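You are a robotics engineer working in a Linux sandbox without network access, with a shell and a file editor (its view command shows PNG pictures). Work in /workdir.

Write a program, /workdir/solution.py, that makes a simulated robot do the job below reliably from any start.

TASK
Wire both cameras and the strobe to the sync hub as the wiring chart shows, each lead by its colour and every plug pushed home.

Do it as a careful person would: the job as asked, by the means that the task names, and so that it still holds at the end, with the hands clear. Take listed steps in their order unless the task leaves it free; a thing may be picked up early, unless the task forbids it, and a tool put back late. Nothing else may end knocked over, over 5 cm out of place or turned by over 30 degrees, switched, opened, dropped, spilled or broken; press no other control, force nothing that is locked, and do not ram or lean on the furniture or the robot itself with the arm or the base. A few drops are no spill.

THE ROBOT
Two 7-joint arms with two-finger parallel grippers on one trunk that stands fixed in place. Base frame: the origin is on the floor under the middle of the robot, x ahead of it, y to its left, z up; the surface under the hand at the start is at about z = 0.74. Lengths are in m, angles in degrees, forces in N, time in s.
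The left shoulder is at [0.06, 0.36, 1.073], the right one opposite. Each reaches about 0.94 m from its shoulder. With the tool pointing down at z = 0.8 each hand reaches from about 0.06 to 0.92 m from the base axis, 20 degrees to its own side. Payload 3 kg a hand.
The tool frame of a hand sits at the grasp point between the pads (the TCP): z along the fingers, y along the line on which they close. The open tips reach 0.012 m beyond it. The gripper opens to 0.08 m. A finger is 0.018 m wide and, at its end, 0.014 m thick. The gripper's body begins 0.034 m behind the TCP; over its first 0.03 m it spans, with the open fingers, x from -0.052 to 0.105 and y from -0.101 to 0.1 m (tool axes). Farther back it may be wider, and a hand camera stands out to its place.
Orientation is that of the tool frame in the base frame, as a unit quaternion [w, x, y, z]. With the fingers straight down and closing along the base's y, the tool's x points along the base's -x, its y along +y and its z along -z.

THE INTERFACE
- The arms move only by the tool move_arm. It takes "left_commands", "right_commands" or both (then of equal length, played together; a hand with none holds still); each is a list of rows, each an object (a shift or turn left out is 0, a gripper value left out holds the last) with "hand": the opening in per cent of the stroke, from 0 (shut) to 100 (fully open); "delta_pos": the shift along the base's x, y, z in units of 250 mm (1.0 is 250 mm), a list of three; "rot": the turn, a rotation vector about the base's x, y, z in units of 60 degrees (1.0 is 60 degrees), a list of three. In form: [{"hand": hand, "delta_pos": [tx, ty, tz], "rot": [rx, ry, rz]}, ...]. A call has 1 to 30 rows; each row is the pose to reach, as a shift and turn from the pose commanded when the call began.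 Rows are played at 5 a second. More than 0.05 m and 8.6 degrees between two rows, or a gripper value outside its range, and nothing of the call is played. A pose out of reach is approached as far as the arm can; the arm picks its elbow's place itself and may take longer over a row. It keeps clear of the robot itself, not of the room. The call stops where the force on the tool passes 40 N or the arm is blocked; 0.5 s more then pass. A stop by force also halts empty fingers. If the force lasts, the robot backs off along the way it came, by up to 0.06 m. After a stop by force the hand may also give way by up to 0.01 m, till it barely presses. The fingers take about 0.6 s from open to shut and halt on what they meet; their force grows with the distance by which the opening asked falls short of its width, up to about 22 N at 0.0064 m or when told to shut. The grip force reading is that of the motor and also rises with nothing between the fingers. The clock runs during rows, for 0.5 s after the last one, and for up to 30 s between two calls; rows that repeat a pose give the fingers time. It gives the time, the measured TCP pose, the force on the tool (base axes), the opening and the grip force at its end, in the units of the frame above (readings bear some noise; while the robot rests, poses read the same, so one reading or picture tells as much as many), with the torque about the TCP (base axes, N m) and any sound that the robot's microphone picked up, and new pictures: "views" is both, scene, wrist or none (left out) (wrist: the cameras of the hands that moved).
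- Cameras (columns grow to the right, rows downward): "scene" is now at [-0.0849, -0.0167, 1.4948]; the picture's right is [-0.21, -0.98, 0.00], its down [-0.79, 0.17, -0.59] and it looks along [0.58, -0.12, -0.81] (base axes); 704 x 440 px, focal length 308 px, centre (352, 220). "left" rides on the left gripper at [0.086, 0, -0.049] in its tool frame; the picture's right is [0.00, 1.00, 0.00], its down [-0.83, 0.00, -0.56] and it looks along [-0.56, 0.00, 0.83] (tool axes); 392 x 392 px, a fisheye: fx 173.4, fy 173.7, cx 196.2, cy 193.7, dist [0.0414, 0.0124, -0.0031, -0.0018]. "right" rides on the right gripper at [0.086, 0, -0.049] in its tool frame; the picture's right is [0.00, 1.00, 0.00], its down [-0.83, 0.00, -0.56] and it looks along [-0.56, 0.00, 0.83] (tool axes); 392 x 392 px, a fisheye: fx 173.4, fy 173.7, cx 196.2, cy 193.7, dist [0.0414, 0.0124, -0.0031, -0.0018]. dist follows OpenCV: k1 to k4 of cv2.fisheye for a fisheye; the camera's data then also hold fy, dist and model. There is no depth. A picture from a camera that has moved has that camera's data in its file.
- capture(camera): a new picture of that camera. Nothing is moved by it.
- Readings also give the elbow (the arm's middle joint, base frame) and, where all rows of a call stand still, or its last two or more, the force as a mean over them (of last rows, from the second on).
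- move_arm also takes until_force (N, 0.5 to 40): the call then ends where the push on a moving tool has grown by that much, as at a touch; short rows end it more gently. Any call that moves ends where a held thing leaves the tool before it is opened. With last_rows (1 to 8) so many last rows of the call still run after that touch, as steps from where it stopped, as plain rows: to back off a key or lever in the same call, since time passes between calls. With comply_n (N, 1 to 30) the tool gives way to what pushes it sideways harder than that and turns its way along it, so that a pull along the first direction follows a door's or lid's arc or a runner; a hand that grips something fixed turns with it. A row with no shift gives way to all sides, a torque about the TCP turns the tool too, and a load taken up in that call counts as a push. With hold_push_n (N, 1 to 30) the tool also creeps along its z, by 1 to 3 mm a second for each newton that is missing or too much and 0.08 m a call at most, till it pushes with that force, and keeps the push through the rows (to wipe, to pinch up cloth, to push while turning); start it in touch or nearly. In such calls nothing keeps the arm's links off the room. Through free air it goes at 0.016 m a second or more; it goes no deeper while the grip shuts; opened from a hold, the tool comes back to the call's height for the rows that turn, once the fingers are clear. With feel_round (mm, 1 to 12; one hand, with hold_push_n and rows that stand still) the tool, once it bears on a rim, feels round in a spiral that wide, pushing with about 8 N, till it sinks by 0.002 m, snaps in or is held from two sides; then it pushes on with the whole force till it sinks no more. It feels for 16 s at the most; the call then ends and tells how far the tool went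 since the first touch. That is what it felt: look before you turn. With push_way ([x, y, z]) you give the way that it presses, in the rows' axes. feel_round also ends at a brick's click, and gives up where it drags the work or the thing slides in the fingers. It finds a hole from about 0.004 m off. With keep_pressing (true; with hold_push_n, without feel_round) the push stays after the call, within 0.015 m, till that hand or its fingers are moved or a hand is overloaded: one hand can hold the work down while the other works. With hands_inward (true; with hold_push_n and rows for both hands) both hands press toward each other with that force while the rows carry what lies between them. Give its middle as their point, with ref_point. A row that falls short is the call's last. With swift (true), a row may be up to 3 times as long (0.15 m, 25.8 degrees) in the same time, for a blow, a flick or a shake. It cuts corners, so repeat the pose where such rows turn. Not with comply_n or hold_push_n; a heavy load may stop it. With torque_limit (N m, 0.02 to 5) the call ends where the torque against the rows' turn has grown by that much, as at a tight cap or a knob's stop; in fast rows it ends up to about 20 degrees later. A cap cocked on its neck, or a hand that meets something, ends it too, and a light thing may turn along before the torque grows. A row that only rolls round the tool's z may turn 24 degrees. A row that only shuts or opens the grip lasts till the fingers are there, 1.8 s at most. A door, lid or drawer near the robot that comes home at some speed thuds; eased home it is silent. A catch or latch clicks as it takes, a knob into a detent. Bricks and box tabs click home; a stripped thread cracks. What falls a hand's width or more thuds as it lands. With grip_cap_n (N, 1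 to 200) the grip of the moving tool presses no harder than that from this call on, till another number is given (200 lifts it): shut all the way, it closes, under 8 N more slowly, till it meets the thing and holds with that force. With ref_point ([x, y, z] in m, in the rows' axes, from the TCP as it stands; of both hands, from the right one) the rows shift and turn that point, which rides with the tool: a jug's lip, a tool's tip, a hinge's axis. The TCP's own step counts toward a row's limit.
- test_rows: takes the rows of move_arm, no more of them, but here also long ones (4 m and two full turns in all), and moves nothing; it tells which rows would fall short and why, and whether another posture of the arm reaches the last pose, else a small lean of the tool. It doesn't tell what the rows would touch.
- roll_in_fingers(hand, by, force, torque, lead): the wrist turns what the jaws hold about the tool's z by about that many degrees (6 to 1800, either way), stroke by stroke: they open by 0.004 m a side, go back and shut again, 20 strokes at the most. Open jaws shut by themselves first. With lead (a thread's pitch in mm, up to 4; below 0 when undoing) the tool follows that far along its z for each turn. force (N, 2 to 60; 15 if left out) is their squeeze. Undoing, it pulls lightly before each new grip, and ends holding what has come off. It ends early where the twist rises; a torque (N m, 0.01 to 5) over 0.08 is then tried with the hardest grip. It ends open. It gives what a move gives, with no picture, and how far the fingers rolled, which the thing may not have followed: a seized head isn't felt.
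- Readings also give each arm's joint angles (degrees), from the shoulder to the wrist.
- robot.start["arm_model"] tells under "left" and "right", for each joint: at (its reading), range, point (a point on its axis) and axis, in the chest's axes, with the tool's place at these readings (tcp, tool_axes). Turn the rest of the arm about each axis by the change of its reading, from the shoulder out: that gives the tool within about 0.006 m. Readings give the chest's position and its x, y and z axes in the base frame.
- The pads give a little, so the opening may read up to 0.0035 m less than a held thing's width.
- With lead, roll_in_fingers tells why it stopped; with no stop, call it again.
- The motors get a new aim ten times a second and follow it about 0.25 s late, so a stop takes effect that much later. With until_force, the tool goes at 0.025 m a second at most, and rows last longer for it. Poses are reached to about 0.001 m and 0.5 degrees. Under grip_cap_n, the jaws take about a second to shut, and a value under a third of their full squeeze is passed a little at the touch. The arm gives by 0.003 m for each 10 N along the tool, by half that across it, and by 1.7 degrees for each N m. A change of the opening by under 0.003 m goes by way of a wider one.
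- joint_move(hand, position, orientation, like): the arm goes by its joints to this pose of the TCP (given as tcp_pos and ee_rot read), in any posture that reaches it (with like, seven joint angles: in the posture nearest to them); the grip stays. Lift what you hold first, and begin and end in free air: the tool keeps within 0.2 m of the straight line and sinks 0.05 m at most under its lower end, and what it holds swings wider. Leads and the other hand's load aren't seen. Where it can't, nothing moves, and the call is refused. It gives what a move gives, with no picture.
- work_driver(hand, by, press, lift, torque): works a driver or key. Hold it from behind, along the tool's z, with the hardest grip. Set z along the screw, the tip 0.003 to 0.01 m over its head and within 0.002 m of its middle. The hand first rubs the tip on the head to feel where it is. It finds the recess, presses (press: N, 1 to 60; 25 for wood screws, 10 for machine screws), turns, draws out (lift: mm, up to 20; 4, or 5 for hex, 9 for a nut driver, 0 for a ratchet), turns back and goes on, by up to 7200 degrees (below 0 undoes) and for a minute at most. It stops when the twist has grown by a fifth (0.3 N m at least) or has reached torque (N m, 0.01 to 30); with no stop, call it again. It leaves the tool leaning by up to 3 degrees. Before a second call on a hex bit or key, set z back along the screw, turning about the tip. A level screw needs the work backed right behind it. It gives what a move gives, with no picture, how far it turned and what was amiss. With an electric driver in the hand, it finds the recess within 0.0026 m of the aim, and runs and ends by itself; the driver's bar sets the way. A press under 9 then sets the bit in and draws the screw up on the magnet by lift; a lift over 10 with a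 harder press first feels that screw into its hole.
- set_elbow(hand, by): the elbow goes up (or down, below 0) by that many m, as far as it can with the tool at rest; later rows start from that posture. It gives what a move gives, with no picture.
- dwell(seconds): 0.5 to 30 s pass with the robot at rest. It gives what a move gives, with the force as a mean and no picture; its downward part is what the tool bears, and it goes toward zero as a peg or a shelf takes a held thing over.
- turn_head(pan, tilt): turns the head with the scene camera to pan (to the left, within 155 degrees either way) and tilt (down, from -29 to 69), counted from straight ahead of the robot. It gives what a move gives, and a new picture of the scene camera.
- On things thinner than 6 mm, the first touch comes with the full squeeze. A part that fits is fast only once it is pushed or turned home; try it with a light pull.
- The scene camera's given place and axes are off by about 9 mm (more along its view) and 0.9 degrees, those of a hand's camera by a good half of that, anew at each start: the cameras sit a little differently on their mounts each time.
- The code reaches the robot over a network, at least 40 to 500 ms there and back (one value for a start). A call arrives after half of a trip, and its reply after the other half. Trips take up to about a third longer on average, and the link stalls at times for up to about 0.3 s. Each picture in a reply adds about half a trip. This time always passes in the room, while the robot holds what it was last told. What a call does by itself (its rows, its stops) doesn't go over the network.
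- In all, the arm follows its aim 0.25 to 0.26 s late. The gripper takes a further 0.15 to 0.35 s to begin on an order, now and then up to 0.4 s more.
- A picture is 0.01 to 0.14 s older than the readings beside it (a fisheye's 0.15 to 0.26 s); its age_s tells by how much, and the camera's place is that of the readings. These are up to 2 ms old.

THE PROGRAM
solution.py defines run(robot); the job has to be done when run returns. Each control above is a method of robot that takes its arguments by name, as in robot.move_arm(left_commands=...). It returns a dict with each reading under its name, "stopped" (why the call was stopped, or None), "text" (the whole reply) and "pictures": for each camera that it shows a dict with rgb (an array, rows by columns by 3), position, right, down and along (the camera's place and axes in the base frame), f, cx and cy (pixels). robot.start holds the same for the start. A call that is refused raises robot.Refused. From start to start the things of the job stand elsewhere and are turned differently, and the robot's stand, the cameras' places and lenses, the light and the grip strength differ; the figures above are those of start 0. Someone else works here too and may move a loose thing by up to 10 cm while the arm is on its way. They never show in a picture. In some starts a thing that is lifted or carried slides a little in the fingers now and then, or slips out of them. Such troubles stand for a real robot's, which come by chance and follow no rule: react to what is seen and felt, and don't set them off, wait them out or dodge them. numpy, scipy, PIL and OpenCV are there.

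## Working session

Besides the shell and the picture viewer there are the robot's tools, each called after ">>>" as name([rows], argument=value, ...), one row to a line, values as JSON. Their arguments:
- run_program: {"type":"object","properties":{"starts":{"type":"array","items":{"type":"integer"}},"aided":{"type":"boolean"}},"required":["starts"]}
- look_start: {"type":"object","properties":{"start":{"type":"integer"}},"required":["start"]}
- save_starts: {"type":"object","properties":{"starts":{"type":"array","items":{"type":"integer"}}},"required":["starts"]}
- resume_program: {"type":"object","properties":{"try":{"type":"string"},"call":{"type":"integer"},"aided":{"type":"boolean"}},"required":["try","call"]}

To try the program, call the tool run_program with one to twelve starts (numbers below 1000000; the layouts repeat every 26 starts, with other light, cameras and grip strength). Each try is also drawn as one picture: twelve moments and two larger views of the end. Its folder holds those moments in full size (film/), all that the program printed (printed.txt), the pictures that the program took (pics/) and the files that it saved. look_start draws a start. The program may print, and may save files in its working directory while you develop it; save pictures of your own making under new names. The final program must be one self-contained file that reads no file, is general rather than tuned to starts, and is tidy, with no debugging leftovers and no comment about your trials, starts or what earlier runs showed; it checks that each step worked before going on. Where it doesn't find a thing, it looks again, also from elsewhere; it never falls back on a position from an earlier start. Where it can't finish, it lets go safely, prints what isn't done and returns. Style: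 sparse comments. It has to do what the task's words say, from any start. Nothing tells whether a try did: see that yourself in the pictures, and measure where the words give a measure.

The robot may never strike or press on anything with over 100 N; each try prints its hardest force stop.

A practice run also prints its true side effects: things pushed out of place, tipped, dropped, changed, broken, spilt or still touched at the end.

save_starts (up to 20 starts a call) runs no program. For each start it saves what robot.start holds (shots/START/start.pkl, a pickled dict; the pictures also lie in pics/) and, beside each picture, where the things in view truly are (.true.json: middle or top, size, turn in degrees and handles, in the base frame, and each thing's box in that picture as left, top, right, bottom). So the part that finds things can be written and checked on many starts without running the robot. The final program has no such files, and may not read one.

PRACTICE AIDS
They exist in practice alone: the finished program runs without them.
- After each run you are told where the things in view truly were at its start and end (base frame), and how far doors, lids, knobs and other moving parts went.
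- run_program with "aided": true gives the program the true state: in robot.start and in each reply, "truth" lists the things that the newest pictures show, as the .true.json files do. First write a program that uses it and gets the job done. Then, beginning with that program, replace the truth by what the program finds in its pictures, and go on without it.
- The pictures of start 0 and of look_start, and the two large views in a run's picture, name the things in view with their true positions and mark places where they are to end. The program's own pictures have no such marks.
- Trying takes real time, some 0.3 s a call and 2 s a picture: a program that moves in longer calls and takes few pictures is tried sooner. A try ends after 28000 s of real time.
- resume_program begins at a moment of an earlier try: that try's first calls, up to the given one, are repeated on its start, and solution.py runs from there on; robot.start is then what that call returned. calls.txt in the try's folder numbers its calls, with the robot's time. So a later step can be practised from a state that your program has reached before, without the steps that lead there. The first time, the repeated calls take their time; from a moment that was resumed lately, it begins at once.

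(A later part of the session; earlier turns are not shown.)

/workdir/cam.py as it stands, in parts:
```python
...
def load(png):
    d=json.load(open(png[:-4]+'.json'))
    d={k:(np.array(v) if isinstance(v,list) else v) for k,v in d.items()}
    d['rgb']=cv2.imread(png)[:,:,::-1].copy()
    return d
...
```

```bash
cd /workdir && cat explib.py exp2.py kin.py ikid.py cam.py mont.py
```

```text
import numpy as np, cv2, time, pickle
from scipy.spatial.transform import Rotation as Rot
DOWN=np.diag([-1.,1.,-1.])
def tool(yaw=0,tilt=0,roll=0):
    return Rot.from_euler('ZYX',[yaw,-tilt,roll],degrees=True).as_matrix()@DOWN
def quat(q): return Rot.from_quat([q[1],q[2],q[3],q[0]]).as_matrix()
class B:
    def __init__(s,robot):
        s.r=robot; s.last=robot.start; s.log=[]
        s.cmd={h:s.pose(h) for h in ('left','right')}
        s.grip={h:s.last[h+'_opening']/0.0008 for h in ('left','right')}
    def pose(s,h): return np.array(s.last[h+'_tcp_pos']),quat(s.last[h+'_ee_rot'])
    def go(s,h,p=None,R=None,grip=None,step=0.04,hold=0,**kw):
        p0,R0=s.cmd[h]
        p=p0 if p is None else np.array(p,float); R=R0 if R is None else R
        rv=Rot.from_matrix(R@R0.T).as_rotvec()
        n=max(1,int(np.ceil(max(np.linalg.norm(p-p0)/step,np.degrees(np.linalg.norm(rv))/8))))
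        if grip is not None: s.grip[h]=grip
        rows=[dict(hand=float(min(100,s.grip[h])),delta_pos=list((p-p0)*min(i,n)/n/.25),rot=list(np.degrees(rv)*min(i,n)/n/60)) for i in range(1,n+1+hold)]
        s.last=s.r.move_arm(**{h+'_commands':rows},**kw)
        s.cmd[h]=(p,R) if not s.last['stopped'] else s.pose(h)

        return s.last
    def cap(s,c):
        r=s.r.capture(camera=c)
        s.log.append({k:v for k,v in r.items()})
        return r
    def dump(s): pickle.dump(s.log,open('log.pkl','wb'))
PIN=dict(red=.012,blue=.012,yellow=.013,green=.013,white=.009)
U=dict(red=(-.237,-.09),yellow=(-.193,-.045),white=(0,.195),blue=(.045,.293),green=(.09,.337))
def held(heading,tilt=8): return tool(heading+180,-tilt)
def J(b,h): return np.round(b.last[h+'_joint angles']).astype(int).tolist()
def plugs(r,col):
    o=[]
    for t in r['truth']:
        if t['name']==col+' plug':
            a=np.radians(t['yaw']+90);e=np.radians(t['tilt']-90);d=np.array([np.cos(a)*np.cos(e),np.sin(a)*np.cos(e),np.sin(e)])
            o.append((np.array(t['centre'])+d*(.01-PIN[col])/2,d,t))
    return o
def show(b,h,tag,col=None):
    r=b.last; s=''
    if col:
        for c,d,t in plugs(r,col): s+=f" | {t['centre']} y{t['yaw']} t{t['tilt']} {t['foot_top_z']}"
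    snd=[l for l in r['text'].split('\n') if not l.startswith(('left','right','chest','head','clock','truth'))]
    print(tag,r['clock'],r[h+'_tcp_pos'],'F',r[h+'_force'],'T',r[h+'_torque'],'op',r[h+'_opening'],J(b,h),s,[x[:230] for x in snd])
def job(b,h,col,c,d,sock,off=(0,0),turn=None,back=.003):
    hd=np.degrees(np.arctan2(d[1],d[0])) if turn is None else turn
    y0=Rot.from_matrix(b.cmd[h][1]@DOWN).as_euler('ZYX',degrees=True)[0]
    g=c-back*d;g[2]=c[2]+.0075
    mid=90 if h=='right' else -90
    b.go(h,g+[0,0,.15],tool(mid,0),grip=45)
    b.go(h,g+[0,0,.05],held(hd),hold=1,views='wrist');show(b,h,'pre',col)
    b.go(h,g,step=.02,hold=1,views='wrist');show(b,h,'down',col)
    b.go(h,grip=0,hold=2,views='wrist');show(b,h,'shut',col)
    rel=held(hd).T@(c-b.pose(h)[0]); 
    b.go(h,g+[0,0,.05],step=.02,hold=1,views='wrist');show(b,h,'up',col)
    R=held(0);home=sock-[.0145,0,0]-R@rel+[0,off[0],off[1]]
    b.go(h,(g+home)/2+[-.03,0,.05],held(hd/2),step=.025)
    b.go(h,home-[PIN[col]+.03,0,0],R,step=.025,hold=2,views='both');show(b,h,'front',col)
    b.go(h,home-[PIN[col]+.003,0,0],hold=2,views='wrist');show(b,h,'near',col)
    b.go(h,home+[.003,0,0],step=.002,until_force=6,views='wrist');show(b,h,'touch',col);print('  short',home[0]-b.pose(h)[0][0])
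    b.go(h,hold=4,hold_push_n=15,push_way=[1,0,0],feel_round=4,views='wrist');show(b,h,'feel',col);print('  short',home[0]-b.pose(h)[0][0])
    b.cmd[h]=b.pose(h)
    b.go(h,b.cmd[h][0]-[.003,0,0],step=.001,until_force=3);show(b,h,'pull',col)
    b.go(h,grip=40,hold=2,views='wrist');show(b,h,'open',col)
    b.go(h,b.cmd[h][0]+[-.01,0,.1],views='both');show(b,h,'away',col)
def park(b,h):
    s=1 if h=='left' else -1
    b.go(h,b.cmd[h][0]*[1,1,0]+[0,0,.95]);b.go(h,[.5,.5*s,1.0],tool(-90*s,0))
def run(robot):
    b=B(robot)
    park(b,'left');park(b,'right')
    def S(col,i): return np.array([.5446,-.0519-U[col][i],.78])
    for col,hs in (('yellow',('left','right')),('red',('left','right'))):
        P=sorted(plugs(b.cap('scene'),col),key=lambda p:-p[0][1])
        job(b,hs[0],col,*P[0][:2],S(col,0));park(b,hs[0])
        P=sorted(plugs(b.cap('scene'),col),key=lambda p:p[0][2])
        job(b,hs[1],col,*P[0][:2],S(col,1),off=(.002,.001));park(b,hs[1])
    b.cap('scene')
import numpy as np,pickle
from scipy.spatial.transform import Rotation as Rot
from explib import tool,quat
class Kin:
    def __init__(s,st,h):
        m=st['arm_model'][h]; C=np.array(st['chest axes']).T; c=np.array(st['chest position'])
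        s.at=np.array(m['at']); s.lim=np.array(m['range']); s.pt=np.array(m['point'])@C.T+c
        s.ax=np.array(m['axis'])@C.T; s.ax/=np.linalg.norm(s.ax,axis=1)[:,None]
        s.tcp=C@m['tcp']+c; s.R=C@np.array(m['tool_axes']).T
    def fk(s,q):
        Rs=Rot.from_rotvec(s.ax*np.radians(q-s.at)[:,None]).as_matrix()
        R=np.eye(3);t=np.zeros(3);P=[];A=[]
        for i in range(7):
            P.append(R@s.pt[i]+t);A.append(R@s.ax[i])
            t=t+R@(s.pt[i]-Rs[i]@s.pt[i]);R=R@Rs[i]
        p=R@s.tcp+t;P=np.array(P);A=np.array(A)
        return p,R@s.R,np.vstack([np.cross(A,p-P).T,A.T]),P
    def ik(s,p,R,q,n=60,fix=None):
        q=np.array(q,float)
        for _ in range(n):
            a,B,J,_p=s.fk(q)
            e=np.r_[p-a,Rot.from_matrix(R@B.T).as_rotvec()]
            if np.linalg.norm(e)<1e-4: break
            if fix is not None: J=J.copy();J[:,fix]=0
            d=np.degrees(J.T@np.linalg.solve(J@J.T+1e-4*np.eye(6),e))
            d*=min(1,15/np.abs(d).max())
            q=np.clip(q+d,s.lim[:,0],s.lim[:,1])
        return q,np.linalg.norm(e)
from kin import *
import re
np.set_printoptions(precision=0,suppress=True,linewidth=150)
st=pickle.load(open('shots/0/start.pkl','rb'))
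K={h:Kin(st,h) for h in('left','right')}
def held(h,t=8): return tool(h+180,-t)
def sim(k,q,way,W=np.ones(7),gain=0,qn=None):
    q=np.array(q,float);p0,R0,_,_=k.fk(q)
    for p,R in way:
        p=np.array(p);rv=Rot.from_matrix(R@R0.T).as_rotvec();n=max(3,int(max(np.linalg.norm(p-p0)/.015,np.linalg.norm(rv)/.07)))
        for i in range(1,n+1):
            pp=p0+(p-p0)*i/n;RR=Rot.from_rotvec(rv*i/n).as_matrix()@R0
            for _ in range(2):
                a,B,J,_p=k.fk(q);e=np.r_[pp-a,Rot.from_matrix(RR@B.T).as_rotvec()]
                Jw=J*W;q+=np.degrees(W*(Jw.T@np.linalg.solve(Jw@Jw.T+1e-5*np.eye(6),e)))
        p0,R0=p,R
    return q
C=[('right',[0,20,45,148,-35,31,10],[([0.3175,-0.0464,0.7542],held(-113))],[9,29,34,144,-48,27,19]),
('right',[1,20,45,148,-35,30,10],[([.392,-.003,.82],held(-56)),([0.4848,0.041,0.7884],held(0))],[-3,46,46,118,-65,39,-92]),
('left',[26,14,25,150,-24,26,-12],[([.38,.11,.82],held(47)),([0.4849,0.1863,0.7862],held(0))],[-4,23,19,144,-54,11,-115]),
('left',[-8,27,23,136,-48,17,-122],[([0.5181,0.1843,0.8873],held(0))],[-22,9,41,143,-23,25,-141]),
('right',[-3,49,45,111,-62,41,-99],[([0.519,0.0385,0.8864],held(0))],[-10,38,55,116,-51,46,-105]),
('right',[-1,9,0,150,1,13,-2],[([.52,-.22,.85],tool(0,8)),([.52,-.08,.85],tool(0,8)),([.52,.05,.85],tool(0,8))],[39,28,3,117,-14,30,53]),
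('right',[11,54,45,101,-49,40,-184],[([.46,.085,.85],held(42)),([0.4849,-0.0036,0.8278],held(0))],[9,27,29,128,-41,27,-108]),
('right',[40,13,-8,136,-6,31,91],[([.5,-.1,.87],tool(55,5))],[18,12,12,138,-1,25,-25]),
]
for h,q,way,t in C: print(sim(K[h],q,way),np.array(t))
import numpy as np,cv2,json,pickle
def load(png):
    d=json.load(open(png[:-4]+'.json'))
    d={k:(np.array(v) if isinstance(v,list) else v) for k,v in d.items()}
    d['rgb']=cv2.imread(png)[:,:,::-1].copy()
    return d
def project(p,P):
    P=np.asarray(P,float); d=P-p['position']
    x,y,z=d@p['right'],d@p['down'],d@p['along']
    if 'dist' in p:
        r=np.hypot(x,y)+1e-12; th=np.arctan2(r,z); k=p['dist']; t2=th*th
        s=th*(1+t2*(k[0]+t2*(k[1]+t2*(k[2]+t2*k[3]))))/r
        return np.stack([p['cx']+p['f']*x*s,p['cy']+p['fy']*y*s],-1)
    return np.stack([p['cx']+p['f']*x/z,p['cy']+p['f']*y/z],-1)
def warp(p,o,u,v,w,h):
    J,I=np.meshgrid(np.arange(w),np.arange(h))
    P=np.asarray(o)+J[...,None]*np.asarray(u)+I[...,None]*np.asarray(v)
    uv=project(p,P).astype(np.float32)
    return cv2.remap(p['rgb'],uv[...,0],uv[...,1],cv2.INTER_CUBIC)
def save(f,rgb): cv2.imwrite(f,rgb[:,:,::-1])
def rays(p,uv):
    uv=np.asarray(uv,float)
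    if 'dist' in p:
        a=(uv[...,0]-p['cx'])/p['f']; b=(uv[...,1]-p['cy'])/p['fy']; rd=np.hypot(a,b)+1e-12; th=rd.copy(); k=p['dist']
        for _ in range(8):
            t2=th*th; th=rd/(1+t2*(k[0]+t2*(k[1]+t2*(k[2]+t2*k[3]))))
        s=np.sin(th)/rd; x,y,z=a*s,b*s,np.cos(th)
    else:
        x=(uv[...,0]-p['cx'])/p['f']; y=(uv[...,1]-p['cy'])/p['f']; z=np.ones_like(x)
    d=x[...,None]*p['right']+y[...,None]*p['down']+z[...,None]*p['along']
    return d/np.linalg.norm(d,axis=-1,keepdims=True)
def tri(obs):
    A=np.zeros((3,3));b=np.zeros(3)
    for p,uv in obs:
        d=rays(p,uv);M=np.eye(3)-np.outer(d,d);A+=M;b+=M@p['position']
    return np.linalg.solve(A,b)
from scipy.spatial.transform import Rotation as Rot
def fix(p,c):
    A=Rot.from_matrix(np.array([p['right'],p['down'],p['along']]).T).as_matrix()
    q=dict(p);q['position']=p['position']+A@c[:3];B=A@Rot.from_rotvec(c[3:]).as_matrix()
    q['right'],q['down'],q['along']=B.T;return q
import sys,cv2,numpy as np
# mont.py out cols scale files...   hand pictures are turned upright
out,cols,s=sys.argv[1],int(sys.argv[2]),float(sys.argv[3])
ims=[]
for f in sys.argv[4:]:
    im=cv2.imread(f)
    if im.shape[:2]==(392,392): im=im[::-1,::-1]
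    im=cv2.resize(im,None,fx=s,fy=s,interpolation=cv2.INTER_CUBIC if s>1 else cv2.INTER_AREA)
    cv2.putText(im,f.split('/')[-1][:-4],(3,14),0,.5,(0,255,255),1)
    ims.append(im)
H=max(i.shape[0] for i in ims);W=max(i.shape[1] for i in ims)
ims=[cv2.copyMakeBorder(i,0,H-i.shape[0],0,W-i.shape[1],0) for i in ims]
while len(ims)%cols: ims.append(ims[0]*0)
cv2.imwrite(out,np.vstack([np.hstack(ims[i:i+cols]) for i in range(0,len(ims),cols)]))
```

View /workdir/start0/pics/000_scene.png

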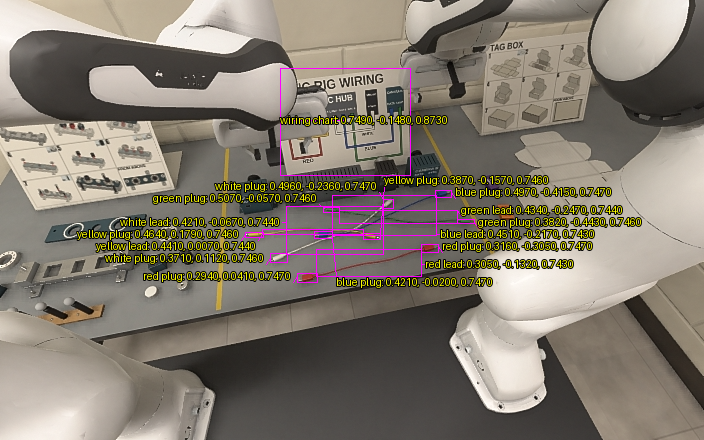

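```bash
cd /workdir && ls runs/006_start0 runs/006_start0/pics | head -150; cat runs/006_start0/calls.txt | cut -c1-160 | head -70; ls shots/0 shots/0/pics; python -c "
import json;d=json.load(open('shots/0/pics/000_scene.true.json'));print(str(d)[:2500])"
```

```text
runs/006_start0:
calls.txt
film
film.png
pics
printed.txt
solution.py

runs/006_start0/pics:
000_left.json
000_left.png
000_right.json
000_right.png
000_scene.json
000_scene.png
006_scene.json
006_scene.png
008_left.json
008_left.png
009_left.json
009_left.png
010_left.json
010_left.png
012_left.json
012_left.png
014_left.json
014_left.png
014_scene.json
014_scene.png
015_left.json
015_left.png
016_left.json
016_left.png
017_left.json
017_left.png
020_left.json
020_left.png
021_left.json
021_left.png
021_scene.json
021_scene.png
024_scene.json
024_scene.png
026_right.json
026_right.png
028_right.json
028_right.png
029_right.json
029_right.png
030_right.json
030_right.png
033_right.json
033_right.png
033_scene.json
033_scene.png
034_right.json
034_right.png
035_right.json
035_right.png
036_right.json
036_right.png
039_right.json
039_right.png
040_right.json
040_right.png
040_scene.json
040_scene.png
043_scene.json
043_scene.png
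045_left.json
045_left.png
046_left.json
046_left.png
048_left.json
048_left.png
049_left.json
049_left.png
051_left.json
051_left.png
051_scene.json
051_scene.png
052_left.json
052_left.png
053_left.json
053_left.png
054_left.json
054_left.png
057_left.json
057_left.png
058_left.json
058_left.png
058_scene.json
058_scene.png
061_scene.json
061_scene.png
063_right.json
063_right.png
064_right.json
064_right.png
066_right.json
066_right.png
067_right.json
067_right.png
069_right.json
069_right.png
069_scene.json
069_scene.png
070_right.json
070_right.png
071_right.json
071_right.png
072_right.json
072_right.png
075_right.json
075_right.png
076_right.json
076_right.png
076_scene.json
076_scene.png
079_scene.json
079_scene.png
1 1.4 s move_arm
2 4.6 s move_arm
3 5.8 s move_arm
4 8.8 s move_arm
5 8.9 s capture
6 11.4 s move_arm
7 12.8 s move_arm
8 13.9 s move_arm
9 15.6 s move_arm
10 16.6 s move_arm
11 18.5 s move_arm
12 20.7 s move_arm
13 22.0 s move_arm
14 24.7 s move_arm
15 35.9 s move_arm
16 37.4 s move_arm
17 39.0 s move_arm
18 40.3 s move_arm
19 41.2 s move_arm
20 44.2 s move_arm
21 44.3 s capture
22 48.6 s move_arm
23 53.8 s move_arm
24 54.9 s move_arm
25 56.6 s move_arm
26 57.6 s move_arm
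27 59.5 s move_arm
28 61.7 s move_arm
29 63.0 s move_arm
30 65.7 s move_arm
31 77.8 s move_arm
32 79.2 s move_arm
33 80.8 s move_arm
34 82.1 s move_arm
35 83.0 s move_arm
36 86.3 s move_arm
37 86.4 s capture
38 89.7 s move_arm
39 91.1 s move_arm
40 92.5 s move_arm
41 94.2 s move_arm
42 95.7 s move_arm
43 97.5 s move_arm
44 99.8 s move_arm
45 101.1 s move_arm
46 103.4 s move_arm
47 110.4 s move_arm
48 111.6 s move_arm
49 113.2 s move_arm
50 114.6 s move_arm
51 115.8 s move_arm
52 118.8 s move_arm
53 118.9 s capture
54 122.3 s move_arm
55 124.0 s move_arm
56 125.4 s move_arm
57 127.1 s move_arm
58 128.6 s move_arm
59 130.9 s move_arm
60 133.5 s move_arm
61 134.9 s move_arm
62 136.5 s move_arm
63 143.1 s move_arm
64 144.6 s move_arm
65 146.2 s move_arm
66 147.5 s move_arm
67 148.7 s move_arm
68 152.1 s move_arm
69 152.2 s capture
shots/0:
pics
start.pkl

shots/0/pics:
000_left.json
000_left.png
000_left.true.json
000_right.json
000_right.png
000_right.true.json
000_scene.json
000_scene.png
000_scene.true.json
{'time_s': 0.0, 'things': [{'name': 'red lead', 'centre': [0.305, -0.132, 0.743], 'corners': [[0.295, 0.018, 0.747], [0.314, -0.282, 0.747], [0.314, -0.282, 0.747], [0.295, 0.018, 0.747]], 'top_z': 0.747, 'box': [316, 249, 421, 276]}, {'name': 'red plug', 'centre': [0.294, 0.041, 0.747], 'size': [0.016, 0.014, 0.051], 'yaw': 4.0, 'tilt': 90, 'foot_top_z': [0.74, 0.754], 'box': [297, 273, 317, 282]}, {'name': 'red plug', 'centre': [0.316, -0.305, 0.747], 'size': [0.016, 0.014, 0.051], 'yaw': -176.0, 'tilt': 90, 'foot_top_z': [0.74, 0.754], 'box': [421, 244, 438, 252]}, {'name': 'green lead', 'centre': [0.434, -0.247, 0.744], 'corners': [[0.388, -0.42, 0.746], [0.388, -0.42, 0.746], [0.498, -0.08, 0.746], [0.498, -0.08, 0.746]], 'top_z': 0.746, 'box': [339, 210, 457, 223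]}, {'name': 'green plug', 'centre': [0.507, -0.057, 0.746], 'size': [0.012, 0.012, 0.052], 'yaw': -22.0, 'tilt': 90, 'foot_top_z': [0.739, 0.753], 'box': [323, 207, 339, 212]}, {'name': 'green plug', 'centre': [0.382, -0.443, 0.746], 'size': [0.012, 0.012, 0.052], 'yaw': 165.0, 'tilt': 90, 'foot_top_z': [0.739, 0.753], 'box': [457, 219, 474, 223]}, {'name': 'white lead', 'centre': [0.421, -0.067, 0.744], 'corners': [[0.377, 0.091, 0.746], [0.484, -0.217, 0.748], [0.484, -0.217, 0.748], [0.377, 0.091, 0.746]], 'top_z': 0.748, 'box': [286, 206, 383, 254]}, {'name': 'white plug', 'centre': [0.371, 0.112, 0.746], 'size': [0.013, 0.013, 0.048], 'yaw': 16.0, 'tilt': 90, 'foot_top_z': [0.739, 0.754], 'box': [270, 253, 287, 262]}, {'name': 'white plug', 'centre': [0.496, -0.236, 0.747], 'size': [0.013, 0.013, 0.048], 'yaw': -147.0, 'tilt': 87, 'foot_top_z': [0.738, 0.756], 'box': [383, 199, 393, 208]}, {'name': 'blue lead', 'centre': [0.451, -0.217, 0.743], 'corners': [[0.418, -0.043, 0.748], [0.494, -0.392, 0.747], [0.494, -0.392, 0.747], [0.418, -0.043, 0.748]], 'top_z': 0.748, 'box': [332, 195, 436, 235]}, {'name': 'blue plug', 'centre': [0.421, -0.02, 0.747], 'size': [0.016, 0.014, 0.051], 'yaw': -9.0, 'tilt': 88, 'foot_top_z': [0.74, 0.755], 'box': [314, 231, 332, 238]}, {'name': 'blue plug', 'centre': [0.497, -0.415, 0.747], 'size': [0.016, 0.014, 0.051], 'yaw': -174.0, 'tilt': 90, 'foot_top_z': [0.74, 0.754], 'box': [435, 190, 451, 197]}, {'name': 'yellow lead', 'centre': [0.441, 0.007, 0.744], 'corners': [[0.399, -0.135, 0.747], [0.399, -0.135, 0.747], [0.461, 0.155, 0.746], [0.461, 0.155, 0.746]], 'top_z': 0.748, 'box': [262, 229, 363, 234]}, {'name': 'yellow plug', 'centre': [0.464, 0.179,
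```

```bash
cd /workdir && P=runs/006_start0/pics; python mont.py v/a.png 4 1 $P/008_left.png $P/009_left.png $P/010_left.png $P/012_left.png $P/014_left.png $P/015_left.png $P/016_left.png $P/021_left.png $P/045_left.png $P/046_left.png $P/051_left.png $P/052_left.png; cat runs/006_start0/printed.txt | cut -c1-420 | head -30
```

```text
pre 12.8 [0.4641, 0.1743, 0.8041] F [0.5, 0.0, 0.4] T [-0.03, -0.01, 0.0] op 0.0357 [42, 17, -16, 145, -8, 21, -61]  | [0.464, 0.179, 0.746] y-6.0 t90 [0.738, 0.754] | [0.387, -0.157, 0.746] y151.0 t88 [0.737, 0.756] []
down 13.9 [0.4647, 0.173, 0.7923] F [-0.3, 0.4, 0.0] T [0.0, -0.01, 0.0] op 0.0357 [42, 19, -15, 145, -7, 19, -61]  | [0.464, 0.179, 0.746] y-6.0 t90 [0.738, 0.754] | [0.387, -0.157, 0.746] y151.0 t88 [0.737, 0.756] ['stops so far: 1, the hardest at 40 N', 'stopped in row 3 (left hand): the force on the tool passed its limit at 40 N (the readings are from after the stop); the commanded pose is now the measured one']
shut 15.6 [0.4647, 0.173, 0.7924] F [-0.4, -0.5, 0.6] T [-0.04, 0.01, 0.0] op 0.0 [42, 19, -15, 145, -7, 20, -61]  | [0.464, 0.179, 0.746] y-6.0 t90 [0.738, 0.754] | [0.387, -0.157, 0.746] y151.0 t88 [0.737, 0.756] ['stops so far: 1, the hardest at 40 N']
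up 16.6 [0.4624, 0.1753, 0.8034] F [0.1, 0.3, -0.5] T [-0.02, 0.01, 0.01] op 0.0 [42, 17, -16, 146, -8, 21, -61]  | [0.464, 0.179, 0.746] y-6.0 t90 [0.738, 0.754] | [0.387, -0.157, 0.746] y151.0 t88 [0.737, 0.756] ['stops so far: 1, the hardest at 40 N']
front 20.7 [0.4822, 0.1402, 0.8262] F [-0.1, 0.4, -0.5] T [0.0, 0.07, 0.0] op 0.0 [24, 15, 2, 146, -18, 13, -137]  | [0.464, 0.179, 0.746] y-6.0 t90 [0.738, 0.754] | [0.387, -0.157, 0.746] y151.0 t88 [0.737, 0.756] ['stops so far: 1, the hardest at 40 N']
near 22.0 [0.509, 0.1401, 0.8263] F [0.3, -0.4, -0.4] T [0.01, 0.02, 0.0] op 0.0 [24, 17, 0, 142, -14, 14, -141]  | [0.464, 0.179, 0.746] y-6.0 t90 [0.738, 0.754] | [0.387, -0.157, 0.746] y151.0 t88 [0.737, 0.756] ['stops so far: 1, the hardest at 40 N']
touch 24.7 [0.5284, 0.1398, 0.8264] F [0.0, -0.4, 0.1] T [-0.03, -0.01, 0.01] op 0.0 [23, 19, 1, 138, -14, 16, -143]  | [0.464, 0.179, 0.746] y-6.0 t90 [0.738, 0.754] | [0.387, -0.157, 0.746] y151.0 t88 [0.737, 0.756] ['stops so far: 1, the hardest at 40 N']
  short -0.002693961447922222
feel 35.9 [0.5343, 0.1382, 0.8321] F [-0.5, -0.1, 1.0] T [0.0, -0.01, -0.01] op 0.0141 [23, 19, 2, 136, -15, 18, -142]  | [0.464, 0.179, 0.746] y-6.0 t90 [0.738, 0.754] | [0.387, -0.157, 0.746] y151.0 t88 [0.737, 0.756] ['the left tool went since the first touch: [0.0, -0.0018, 0.0055]', 'stops so far: 2, the hardest at 40 N', 'stopped in row 5 (left hand): the force on the tool passed its limit at 40 N (the readings
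  short -0.008593961447922238
pull 37.4 [0.5325, 0.1386, 0.8313] F [0.1, -0.1, 0.9] T [0.0, -0.03, 0.01] op 0.0 [23, 19, 1, 137, -16, 18, -141]  | [0.464, 0.179, 0.746] y-6.0 t90 [0.738, 0.754] | [0.387, -0.157, 0.746] y151.0 t88 [0.737, 0.756] ['stops so far: 2, the hardest at 40 N']
open 39.0 [0.5324, 0.1386, 0.8313] F [-0.5, -0.5, -0.7] T [0.0, 0.01, 0.02] op 0.0317 [23, 19, 1, 137, -16, 18, -141]  | [0.464, 0.179, 0.746] y-6.0 t90 [0.738, 0.754] | [0.387, -0.157, 0.746] y151.0 t88 [0.737, 0.756] ['stops so far: 2, the hardest at 40 N']
away 40.3 [0.5221, 0.1386, 0.9328] F [-0.4, 0.1, 0.3] T [-0.01, 0.03, -0.01] op 0.0317 [21, 4, 6, 139, -9, 31, -146]  | [0.464, 0.179, 0.746] y-6.0 t90 [0.738, 0.754] | [0.387, -0.157, 0.746] y151.0 t88 [0.737, 0.756] ['stops so far: 2, the hardest at 40 N']
pre 53.8 [0.4627, 0.1744, 0.8038] F [-0.1, -0.3, 0.8] T [0.03, 0.0, 0.02] op 0.0363 [11, 53, 45, 101, -49, 40, -184]  | [0.464, 0.179, 0.746] y-6.0 t90 [0.738, 0.754] | [0.387, -0.157, 0.746] y151.0 t88 [0.737, 0.756] ['stops so far: 2, the hardest at 40 N']
down 54.9 [0.4628, 0.1747, 0.7932] F [0.2, 0.2, 0.0] T [-0.02, -0.04, 0.02] op 0.0363 [12, 54, 44, 100, -50, 39, -183]  | [0.464, 0.179, 0.746] y-6.0 t90 [0.738, 0.754] | [0.387, -0.157, 0.746] y151.0 t88 [0.737, 0.756] ['stops so far: 3, the hardest at 40 N', 'stopped in row 3 (right hand): the force on the tool passed its limit at 40 N (the readings are from after the stop); the commanded pose is now the measured o
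shut 56.6 [0.4629, 0.1746, 0.7932] F [0.6, 0.3, -0.4] T [0.02, 0.01, 0.01] op 0.0 [12, 54, 44, 100, -50, 39, -184]  | [0.464, 0.179, 0.746] y-6.0 t90 [0.738, 0.754] | [0.387, -0.157, 0.746] y151.0 t88 [0.737, 0.756] ['stops so far: 3, the hardest at 40 N']
up 57.6 [0.4636, 0.1744, 0.8037] F [-0.3, -0.2, -0.3] T [-0.03, 0.0, 0.0] op 0.0 [11, 54, 45, 101, -49, 40, -184]  | [0.464, 0.179, 0.746] y-6.0 t90 [0.738, 0.754] | [0.387, -0.157, 0.746] y151.0 t88 [0.737, 0.756] ['stops so far: 3, the hardest at 40 N']
front 61.7 [0.4849, -0.0036, 0.8278] F [1.1, -0.5, -0.5] T [0.0, -0.04, 0.0] op 0.0 [9, 27, 29, 128, -41, 27, -108]  | [0.464, 0.179, 0.746] y-6.0 t90 [0.738, 0.754] | [0.387, -0.157, 0.746] y151.0 t88 [0.737, 0.756] ['stops so far: 3, the hardest at 40 N']
near 63.0 [0.5115, -0.0043, 0.8274] F [-0.3, -0.2, -0.4] T [-0.02, -0.01, 0.02] op 0.0 [8, 30, 29, 124, -41, 29, -111]  | [0.464, 0.179, 0.746] y-6.0 t90 [0.738, 0.754] | [0.387, -0.157, 0.746] y151.0 t88 [0.737, 0.756] ['stops so far: 3, the hardest at 40 N']
touch 65.7 [0.5302, -0.0046, 0.8282] F [-0.8, 0.1, -0.1] T [0.0, -0.01, 0.01] op 0.0 [7, 31, 29, 121, -40, 30, -113]  | [0.464, 0.179, 0.746] y-6.0 t90 [0.738, 0.754] | [0.387, -0.157, 0.746] y151.0 t88 [0.737, 0.756] ['stops so far: 3, the hardest at 40 N']
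  short -0.003090877649214785
feel 77.8 [0.5344, -0.009, 0.8327] F [-0.6, -1.3, -0.8] T [0.03, -0.06, 0.0] op 0.0094 [6, 31, 30, 121, -39, 30, -115]  | [0.464, 0.179, 0.746] y-6.0 t90 [0.738, 0.754] | [0.387, -0.157, 0.746] y151.0 t88 [0.737, 0.756] ['the right tool went since the first touch: [-0.0001, -0.0046, 0.0046]', 'stops so far: 4, the hardest at 40 N', 'stopped in row 5 (right hand): the force on the tool passed its limit at 40 N (the re
  short -0.0072908776492147664
pull 79.2 [0.5321, -0.0083, 0.8324] F [0.1, 0.4, 1.0] T [-0.01, 0.02, 0.01] op 0.0 [6, 31, 30, 122, -39, 29, -114]  | [0.464, 0.179, 0.746] y-6.0 t90 [0.738, 0.754] | [0.387, -0.157, 0.746] y151.0 t88 [0.737, 0.756] ['stops so far: 4, the hardest at 40 N']
open 80.8 [0.5321, -0.0083, 0.8324] F [0.1, -0.4, -0.2] T [0.02, -0.04, 0.0] op 0.0318 [6, 31, 30, 122, -39, 29, -114]  | [0.464, 0.179, 0.746] y-6.0 t90 [0.738, 0.754] | [0.387, -0.157, 0.746] y151.0 t88 [0.737, 0.756] ['stops so far: 4, the hardest at 40 N']
away 82.1 [0.5222, -0.009, 0.9324] F [1.3, -0.6, -0.3] T [0.01, 0.05, 0.03] op 0.0318 [-2, 18, 40, 124, -26, 38, -124]  | [0.464, 0.179, 0.746] y-6.0 t90 [0.738, 0.754] | [0.387, -0.157, 0.746] y151.0 t88 [0.737, 0.756] ['stops so far: 4, the hardest at 40 N']
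pre 91.1 [0.2944, 0.0391, 0.8037] F [0.5, 0.2, 0.3] T [0.03, 0.0, -0.02] op 0.0359 [26, 14, 25, 150, -24, 26, -12]  | [0.294, 0.041, 0.747] y4.0 t90 [0.74, 0.754] | [0.316, -0.305, 0.747] y-176.0 t90 [0.74, 0.754] ['stops so far: 4, the hardest at 40 N']
down 92.5 [0.2949, 0.0388, 0.7534] F [0.5, 0.7, 3.0] T [-0.01, -0.05, 0.01] op 0.0359 [32, 24, 17, 147, -35, 20, -4]  | [0.294, 0.041, 0.747] y4.0 t90 [0.74, 0.754] | [0.316, -0.305, 0.747] y-176.0 t90 [0.74, 0.754] ['stops so far: 4, the hardest at 40 N']
shut 94.2 [0.2944, 0.0375, 0.7535] F [0.3, 0.0, -0.9] T [0.01, 0.01, 0.02] op 0.0156 [32, 24, 17, 147, -35, 21, -4]  | [0.294, 0.042, 0.747] y4.0 t90 [0.74, 0.754] | [0.316, -0.305, 0.747] y-176.0 t90 [0.74, 0.754] ['stops so far: 4, the hardest at 40 N']
up 95.7 [0.2938, 0.0384, 0.8042] F [0.2, -0.4, 0.5] T [0.01, 0.02, -0.02] op 0.0156 [26, 14, 25, 150, -24, 26, -12]  | [0.294, 0.042, 0.798] y4.0 t90 [0.791, 0.805] | [0.315, -0.298, 0.747] y-177.0 t90 [0.74, 0.754] ['stops so far: 4, the hardest at 40 N']
```

View /workdir/v/a.png

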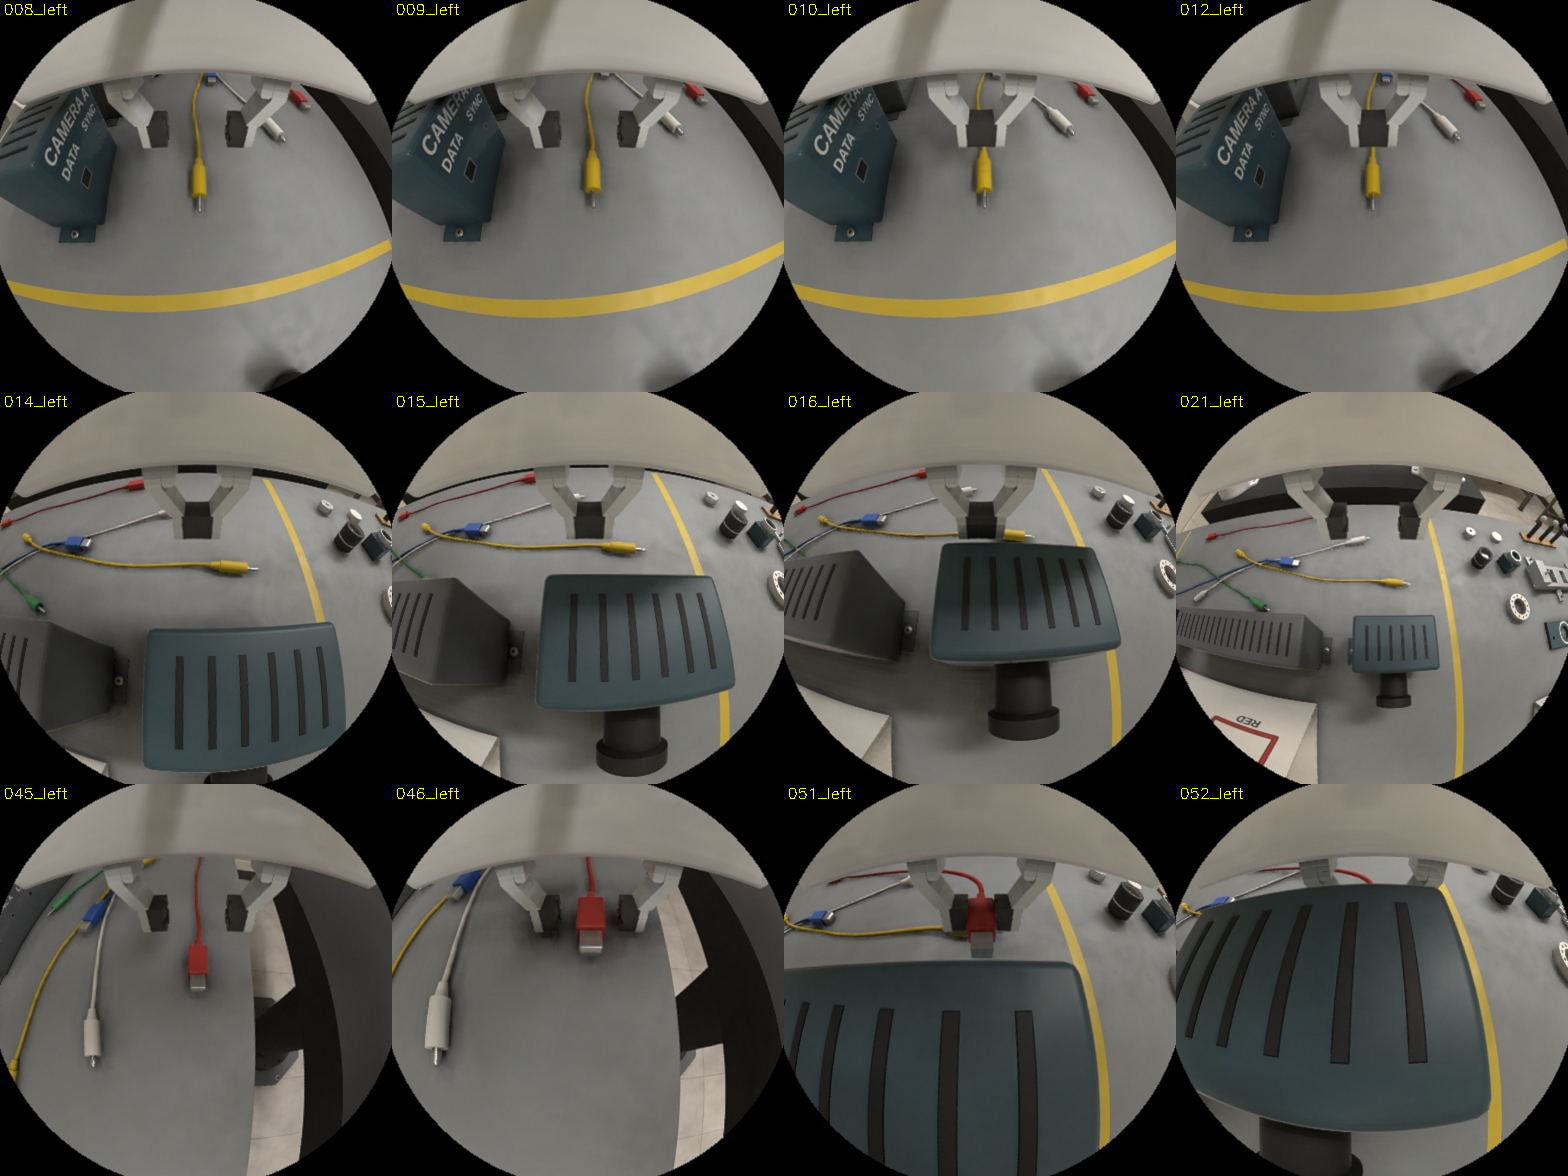

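```bash
cd /workdir && python -c "
import pickle,numpy as np
np.set_printoptions(precision=3,suppress=True,linewidth=150)
for n in (0,7):
  st=pickle.load(open(f'shots/{n}/start.pkl','rb'))
  for h in ('left','right'):
    m=st['arm_model'][h]; print(h,np.array(m['range']).T, m['at'])
  print(np.array(m['point']).T, m['tcp'], [k for k in st])
import glob
for n in range(26):
  st=pickle.load(open(f'shots/{n}/start.pkl','rb'))
  print(n,st['left_tcp_pos'],st['right_tcp_pos'],st['left_ee_rot'],st['head pan, tilt'],st['chest position'])
"; ls runs/006_start0/film runs/005_start0/film; cat t3.py
```

```text
left [[-164.  -99. -164.    6. -164.  -33. -209.]
 [ 164.   99.  164.  174.  164.  179.  119.]] [35.33, -13.05, 7.08, 130.9, 1.8, 62.07, 41.4]
right [[-164.  -99. -164.    6. -164.  -33. -209.]
 [ 164.   99.  164.  174.  164.  179.  119.]] [0.38, -4.74, 0.15, 127.1, 0.01, 57.64, 0.5]
[[ 0.06   0.06   0.034  0.116  0.485  0.485  0.573]
 [-0.36  -0.36  -0.36  -0.359 -0.356 -0.356 -0.355]
 [ 0.     0.     0.315  0.322  0.186  0.186  0.079]] [0.5726, -0.3553, -0.0211] ['stopped', 'text', 'clock', 'left_tcp_pos', 'left_ee_rot', 'left_force', 'left_torque', 'left_opening', 'left_finger_force', 'left_joint angles', 'left_elbow', 'right_tcp_pos', 'right_ee_rot', 'right_force', 'right_torque', 'right_opening', 'right_finger_force', 'right_joint angles', 'right_elbow', 'chest position', 'chest axes', 'head pan, tilt', 'pictures', 'arm_model']
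left [[-164.  -99. -164.    6. -164.  -33. -209.]
 [ 164.   99.  164.  174.  164.  179.  119.]] [4.54, -1.36, 2.58, 118.83, 0.07, 62.53, 7.09]
right [[-164.  -99. -164.    6. -164.  -33. -209.]
 [ 164.   99.  164.  174.  164.  179.  119.]] [12.65, -16.66, 9.16, 132.75, 2.92, 63.74, 20.15]
[[ 0.06   0.06  -0.028  0.045  0.401  0.401  0.483]
 [-0.36  -0.36  -0.38  -0.35  -0.215 -0.215 -0.185]
 [ 0.     0.     0.303  0.326  0.23   0.23   0.123]] [0.4835, -0.1846, 0.0231] ['stopped', 'text', 'clock', 'left_tcp_pos', 'left_ee_rot', 'left_force', 'left_torque', 'left_opening', 'left_finger_force', 'left_joint angles', 'left_elbow', 'right_tcp_pos', 'right_ee_rot', 'right_force', 'right_torque', 'right_opening', 'right_finger_force', 'right_joint angles', 'right_elbow', 'chest position', 'chest axes', 'head pan, tilt', 'pictures', 'arm_model']
0 [0.4088, 0.0372, 1.0853] [0.5729, -0.355, 1.0518] [0.0, 0.0, 1.0, 0.0] [-11.9, 53.8] [-0.0, 0.0, 1.0729]
1 [0.668, 0.1536, 1.0329] [0.4834, -0.1935, 1.0957] [0.0, 0.0, 1.0, 0.0] [-0.6, 47.2] [0.0, 0.0001, 1.073]
2 [0.5022, 0.1687, 1.0859] [0.4935, -0.1891, 1.0262] [0.0, 0.0, 1.0, 0.0] [4.3, 52.8] [-0.0, 0.0001, 1.073]
3 [0.4145, 0.303, 1.038] [0.5182, -0.1346, 1.1082] [0.0, 0.0, 1.0, 0.0] [4.9, 52.5] [-0.0, -0.0, 1.0729]
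4 [0.5085, 0.1561, 1.0418] [0.5832, -0.2781, 1.0207] [0.0, 0.0, 1.0, 0.0] [2.0, 49.6] [-0.0002, 0.0, 1.073]
5 [0.5019, 0.1229, 1.0576] [0.4687, -0.2207, 1.0596] [0.0, 0.0, 1.0, 0.0] [1.0, 49.4] [0.0002, 0.0, 1.0729]
6 [0.5437, 0.148, 1.0563] [0.5403, -0.2534, 1.062] [0.0, 0.0, 1.0, 0.0] [-4.9, 53.7] [-0.0001, -0.0002, 1.0728]
7 [0.5976, 0.2925, 1.0799] [0.4834, -0.1846, 1.0961] [0.0, 0.0, 1.0, 0.0] [3.9, 53.5] [0.0, -0.0001, 1.073]
8 [0.5918, 0.337, 1.0549] [0.5201, -0.1176, 1.033] [0.0, 0.0, 1.0, 0.0] [-1.9, 52.2] [0.0001, -0.0001, 1.073]
9 [0.5497, 0.3343, 1.0826] [0.6325, -0.1367, 1.0842] [0.0, 0.0, 1.0, 0.0] [-4.9, 54.1] [-0.0, 0.0, 1.0731]
10 [0.4894, 0.2951, 1.042] [0.5105, -0.1838, 1.1012] [0.0, 0.0, 1.0, 0.0] [-0.9, 51.8] [0.0001, 0.0, 1.073]
11 [0.5304, 0.2071, 1.0339] [0.59, -0.282, 1.0935] [0.0, 0.0, 1.0, 0.0] [-3.2, 49.4] [-0.0001, -0.0, 1.0729]
12 [0.6065, 0.1245, 1.0737] [0.5379, -0.4385, 1.0554] [0.0, 0.0, 1.0, 0.0] [-4.4, 54.1] [-0.0, 0.0, 1.0731]
13 [0.5076, 0.1694, 1.0653] [0.5776, -0.3292, 1.0648] [0.0, 0.0, 1.0, 0.0] [-6.2, 47.9] [-0.0001, -0.0001, 1.0729]
14 [0.5795, 0.2451, 1.0774] [0.5286, -0.2272, 1.0129] [0.0, 0.0, 1.0, 0.0] [-1.1, 51.1] [0.0, -0.0001, 1.073]
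15 [0.4877, 0.2783, 1.0829] [0.6604, -0.2145, 1.0317] [0.0, 0.0, 1.0, 0.0] [9.8, 47.4] [-0.0, -0.0, 1.0729]
16 [0.5859, 0.1342, 1.1066] [0.5403, -0.3343, 1.0933] [0.0, 0.0, 1.0, 0.0] [0.4, 52.3] [-0.0001, -0.0001, 1.073]
17 [0.5594, 0.2477, 1.0964] [0.6375, -0.2748, 1.0591] [0.0, 0.0, 1.0, 0.0] [-0.6, 51.8] [0.0, -0.0, 1.073]
18 [0.453, 0.3078, 1.0683] [0.6551, -0.1381, 1.0885] [0.0, 0.0, 1.0, 0.0] [13.2, 53.9] [-0.0002, -0.0003, 1.0732]
19 [0.5058, 0.2202, 1.116] [0.5669, -0.1853, 1.0739] [0.0, 0.0, 1.0, 0.0] [3.0, 48.3] [-0.0001, -0.0002, 1.0729]
20 [0.5935, 0.2555, 1.0733] [0.6631, -0.2144, 1.0568] [0.0, 0.0, 1.0, 0.0] [5.3, 48.5] [0.0001, 0.0, 1.0732]
21 [0.4602, 0.2937, 1.069] [0.6068, -0.1142, 1.105] [0.0, 0.0, 1.0, 0.0] [10.1, 49.4] [0.0002, -0.0, 1.0731]
22 [0.4709, 0.2539, 1.0192] [0.4943, -0.1662, 1.0996] [0.0, 0.0, 1.0, 0.0] [6.0, 51.7] [0.0001, 0.0003, 1.0729]
23 [0.5256, 0.2246, 1.0767] [0.5458, -0.1644, 1.0613] [0.0, 0.0, 1.0, 0.0] [4.9, 50.4] [0.0001, 0.0, 1.0731]
24 [0.5385, 0.112, 1.0253] [0.4512, -0.2731, 1.0229] [0.0, -0.001, 1.0, 0.0] [-9.8, 54.9] [0.0, -0.0001, 1.0729]
25 [0.5755, 0.1411, 1.0279] [0.6025, -0.3041, 1.1097] [0.0, 0.0, 1.0, 0.0] [-0.3, 51.5] [0.0, -0.0002, 1.073]
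runs/005_start0/film:
00_0s.png
01_6s.png
02_19s.png
03_25s.png
04_38s.png
05_44s.png
06_60s.png
07_69s.png
08_84s.png
09_89s.png
10_102s.png
11_102s.png

runs/006_start0/film:
00_0s.png
01_9s.png
02_21s.png
03_44s.png
04_60s.png
05_78s.png
06_86s.png
07_100s.png
08_115s.png
09_134s.png
10_148s.png
11_152s.png
from core import *
import pickle,time,glob
import cam
for i in list(range(28))+[31]:
    st=pickle.load(open(f'shots/{i}/start.pkl','rb'));t=time.time()
    f,m=locate_rig(st['pictures']['scene']);print(i,f.values.round(3),round(float(m),2),round(time.time()-t,1))
    if i==0: f0=f
ps=[(f.split('_')[-1][:-4],cam.load(f)) for f in sorted(glob.glob('runs/005_start0/pics/*.png')) if 'scene' not in f and '/000' not in f]
t=time.time();f,m=calibrate(ps,f0);print(f.values.round(4),{k:v.round(4) for k,v in m.items()},time.time()-t)
ims=[]
for i in list(range(26))+[26,31]:
    st=pickle.load(open(f'shots/{i}/start.pkl','rb'));p=st['pictures']['scene']
    f,m=locate_rig(p);im=View(p,f).sample(face_grid(-.05,.045,.36,.05,.001)).astype(np.uint8)
    for u in(-237,-193,-90,-45,0,45,90,195,293,337): cv2.circle(im,(310+u,55),2,(255,0,255),-1)
    ims.append(im)
cam.save('v/a.png',np.vstack([np.hstack(ims[i:i+2]) for i in range(0,28,2)]))
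```

```bash
cd /workdir && P=runs/006_start0/pics; python - <<'E'
import cv2,numpy as np
P='runs/006_start0/pics/'
ims=[cv2.imread(P+f)[40:330,150:500] for f in ('051_scene.png','069_scene.png','076_scene.png','079_scene.png')]
ims=[cv2.resize(i,None,fx=2,fy=2,interpolation=cv2.INTER_CUBIC) for i in ims]
cv2.imwrite('v/a.png',np.vstack([np.hstack(ims[:2]),np.hstack(ims[2:])]))
E
```

```text
(no output)
```

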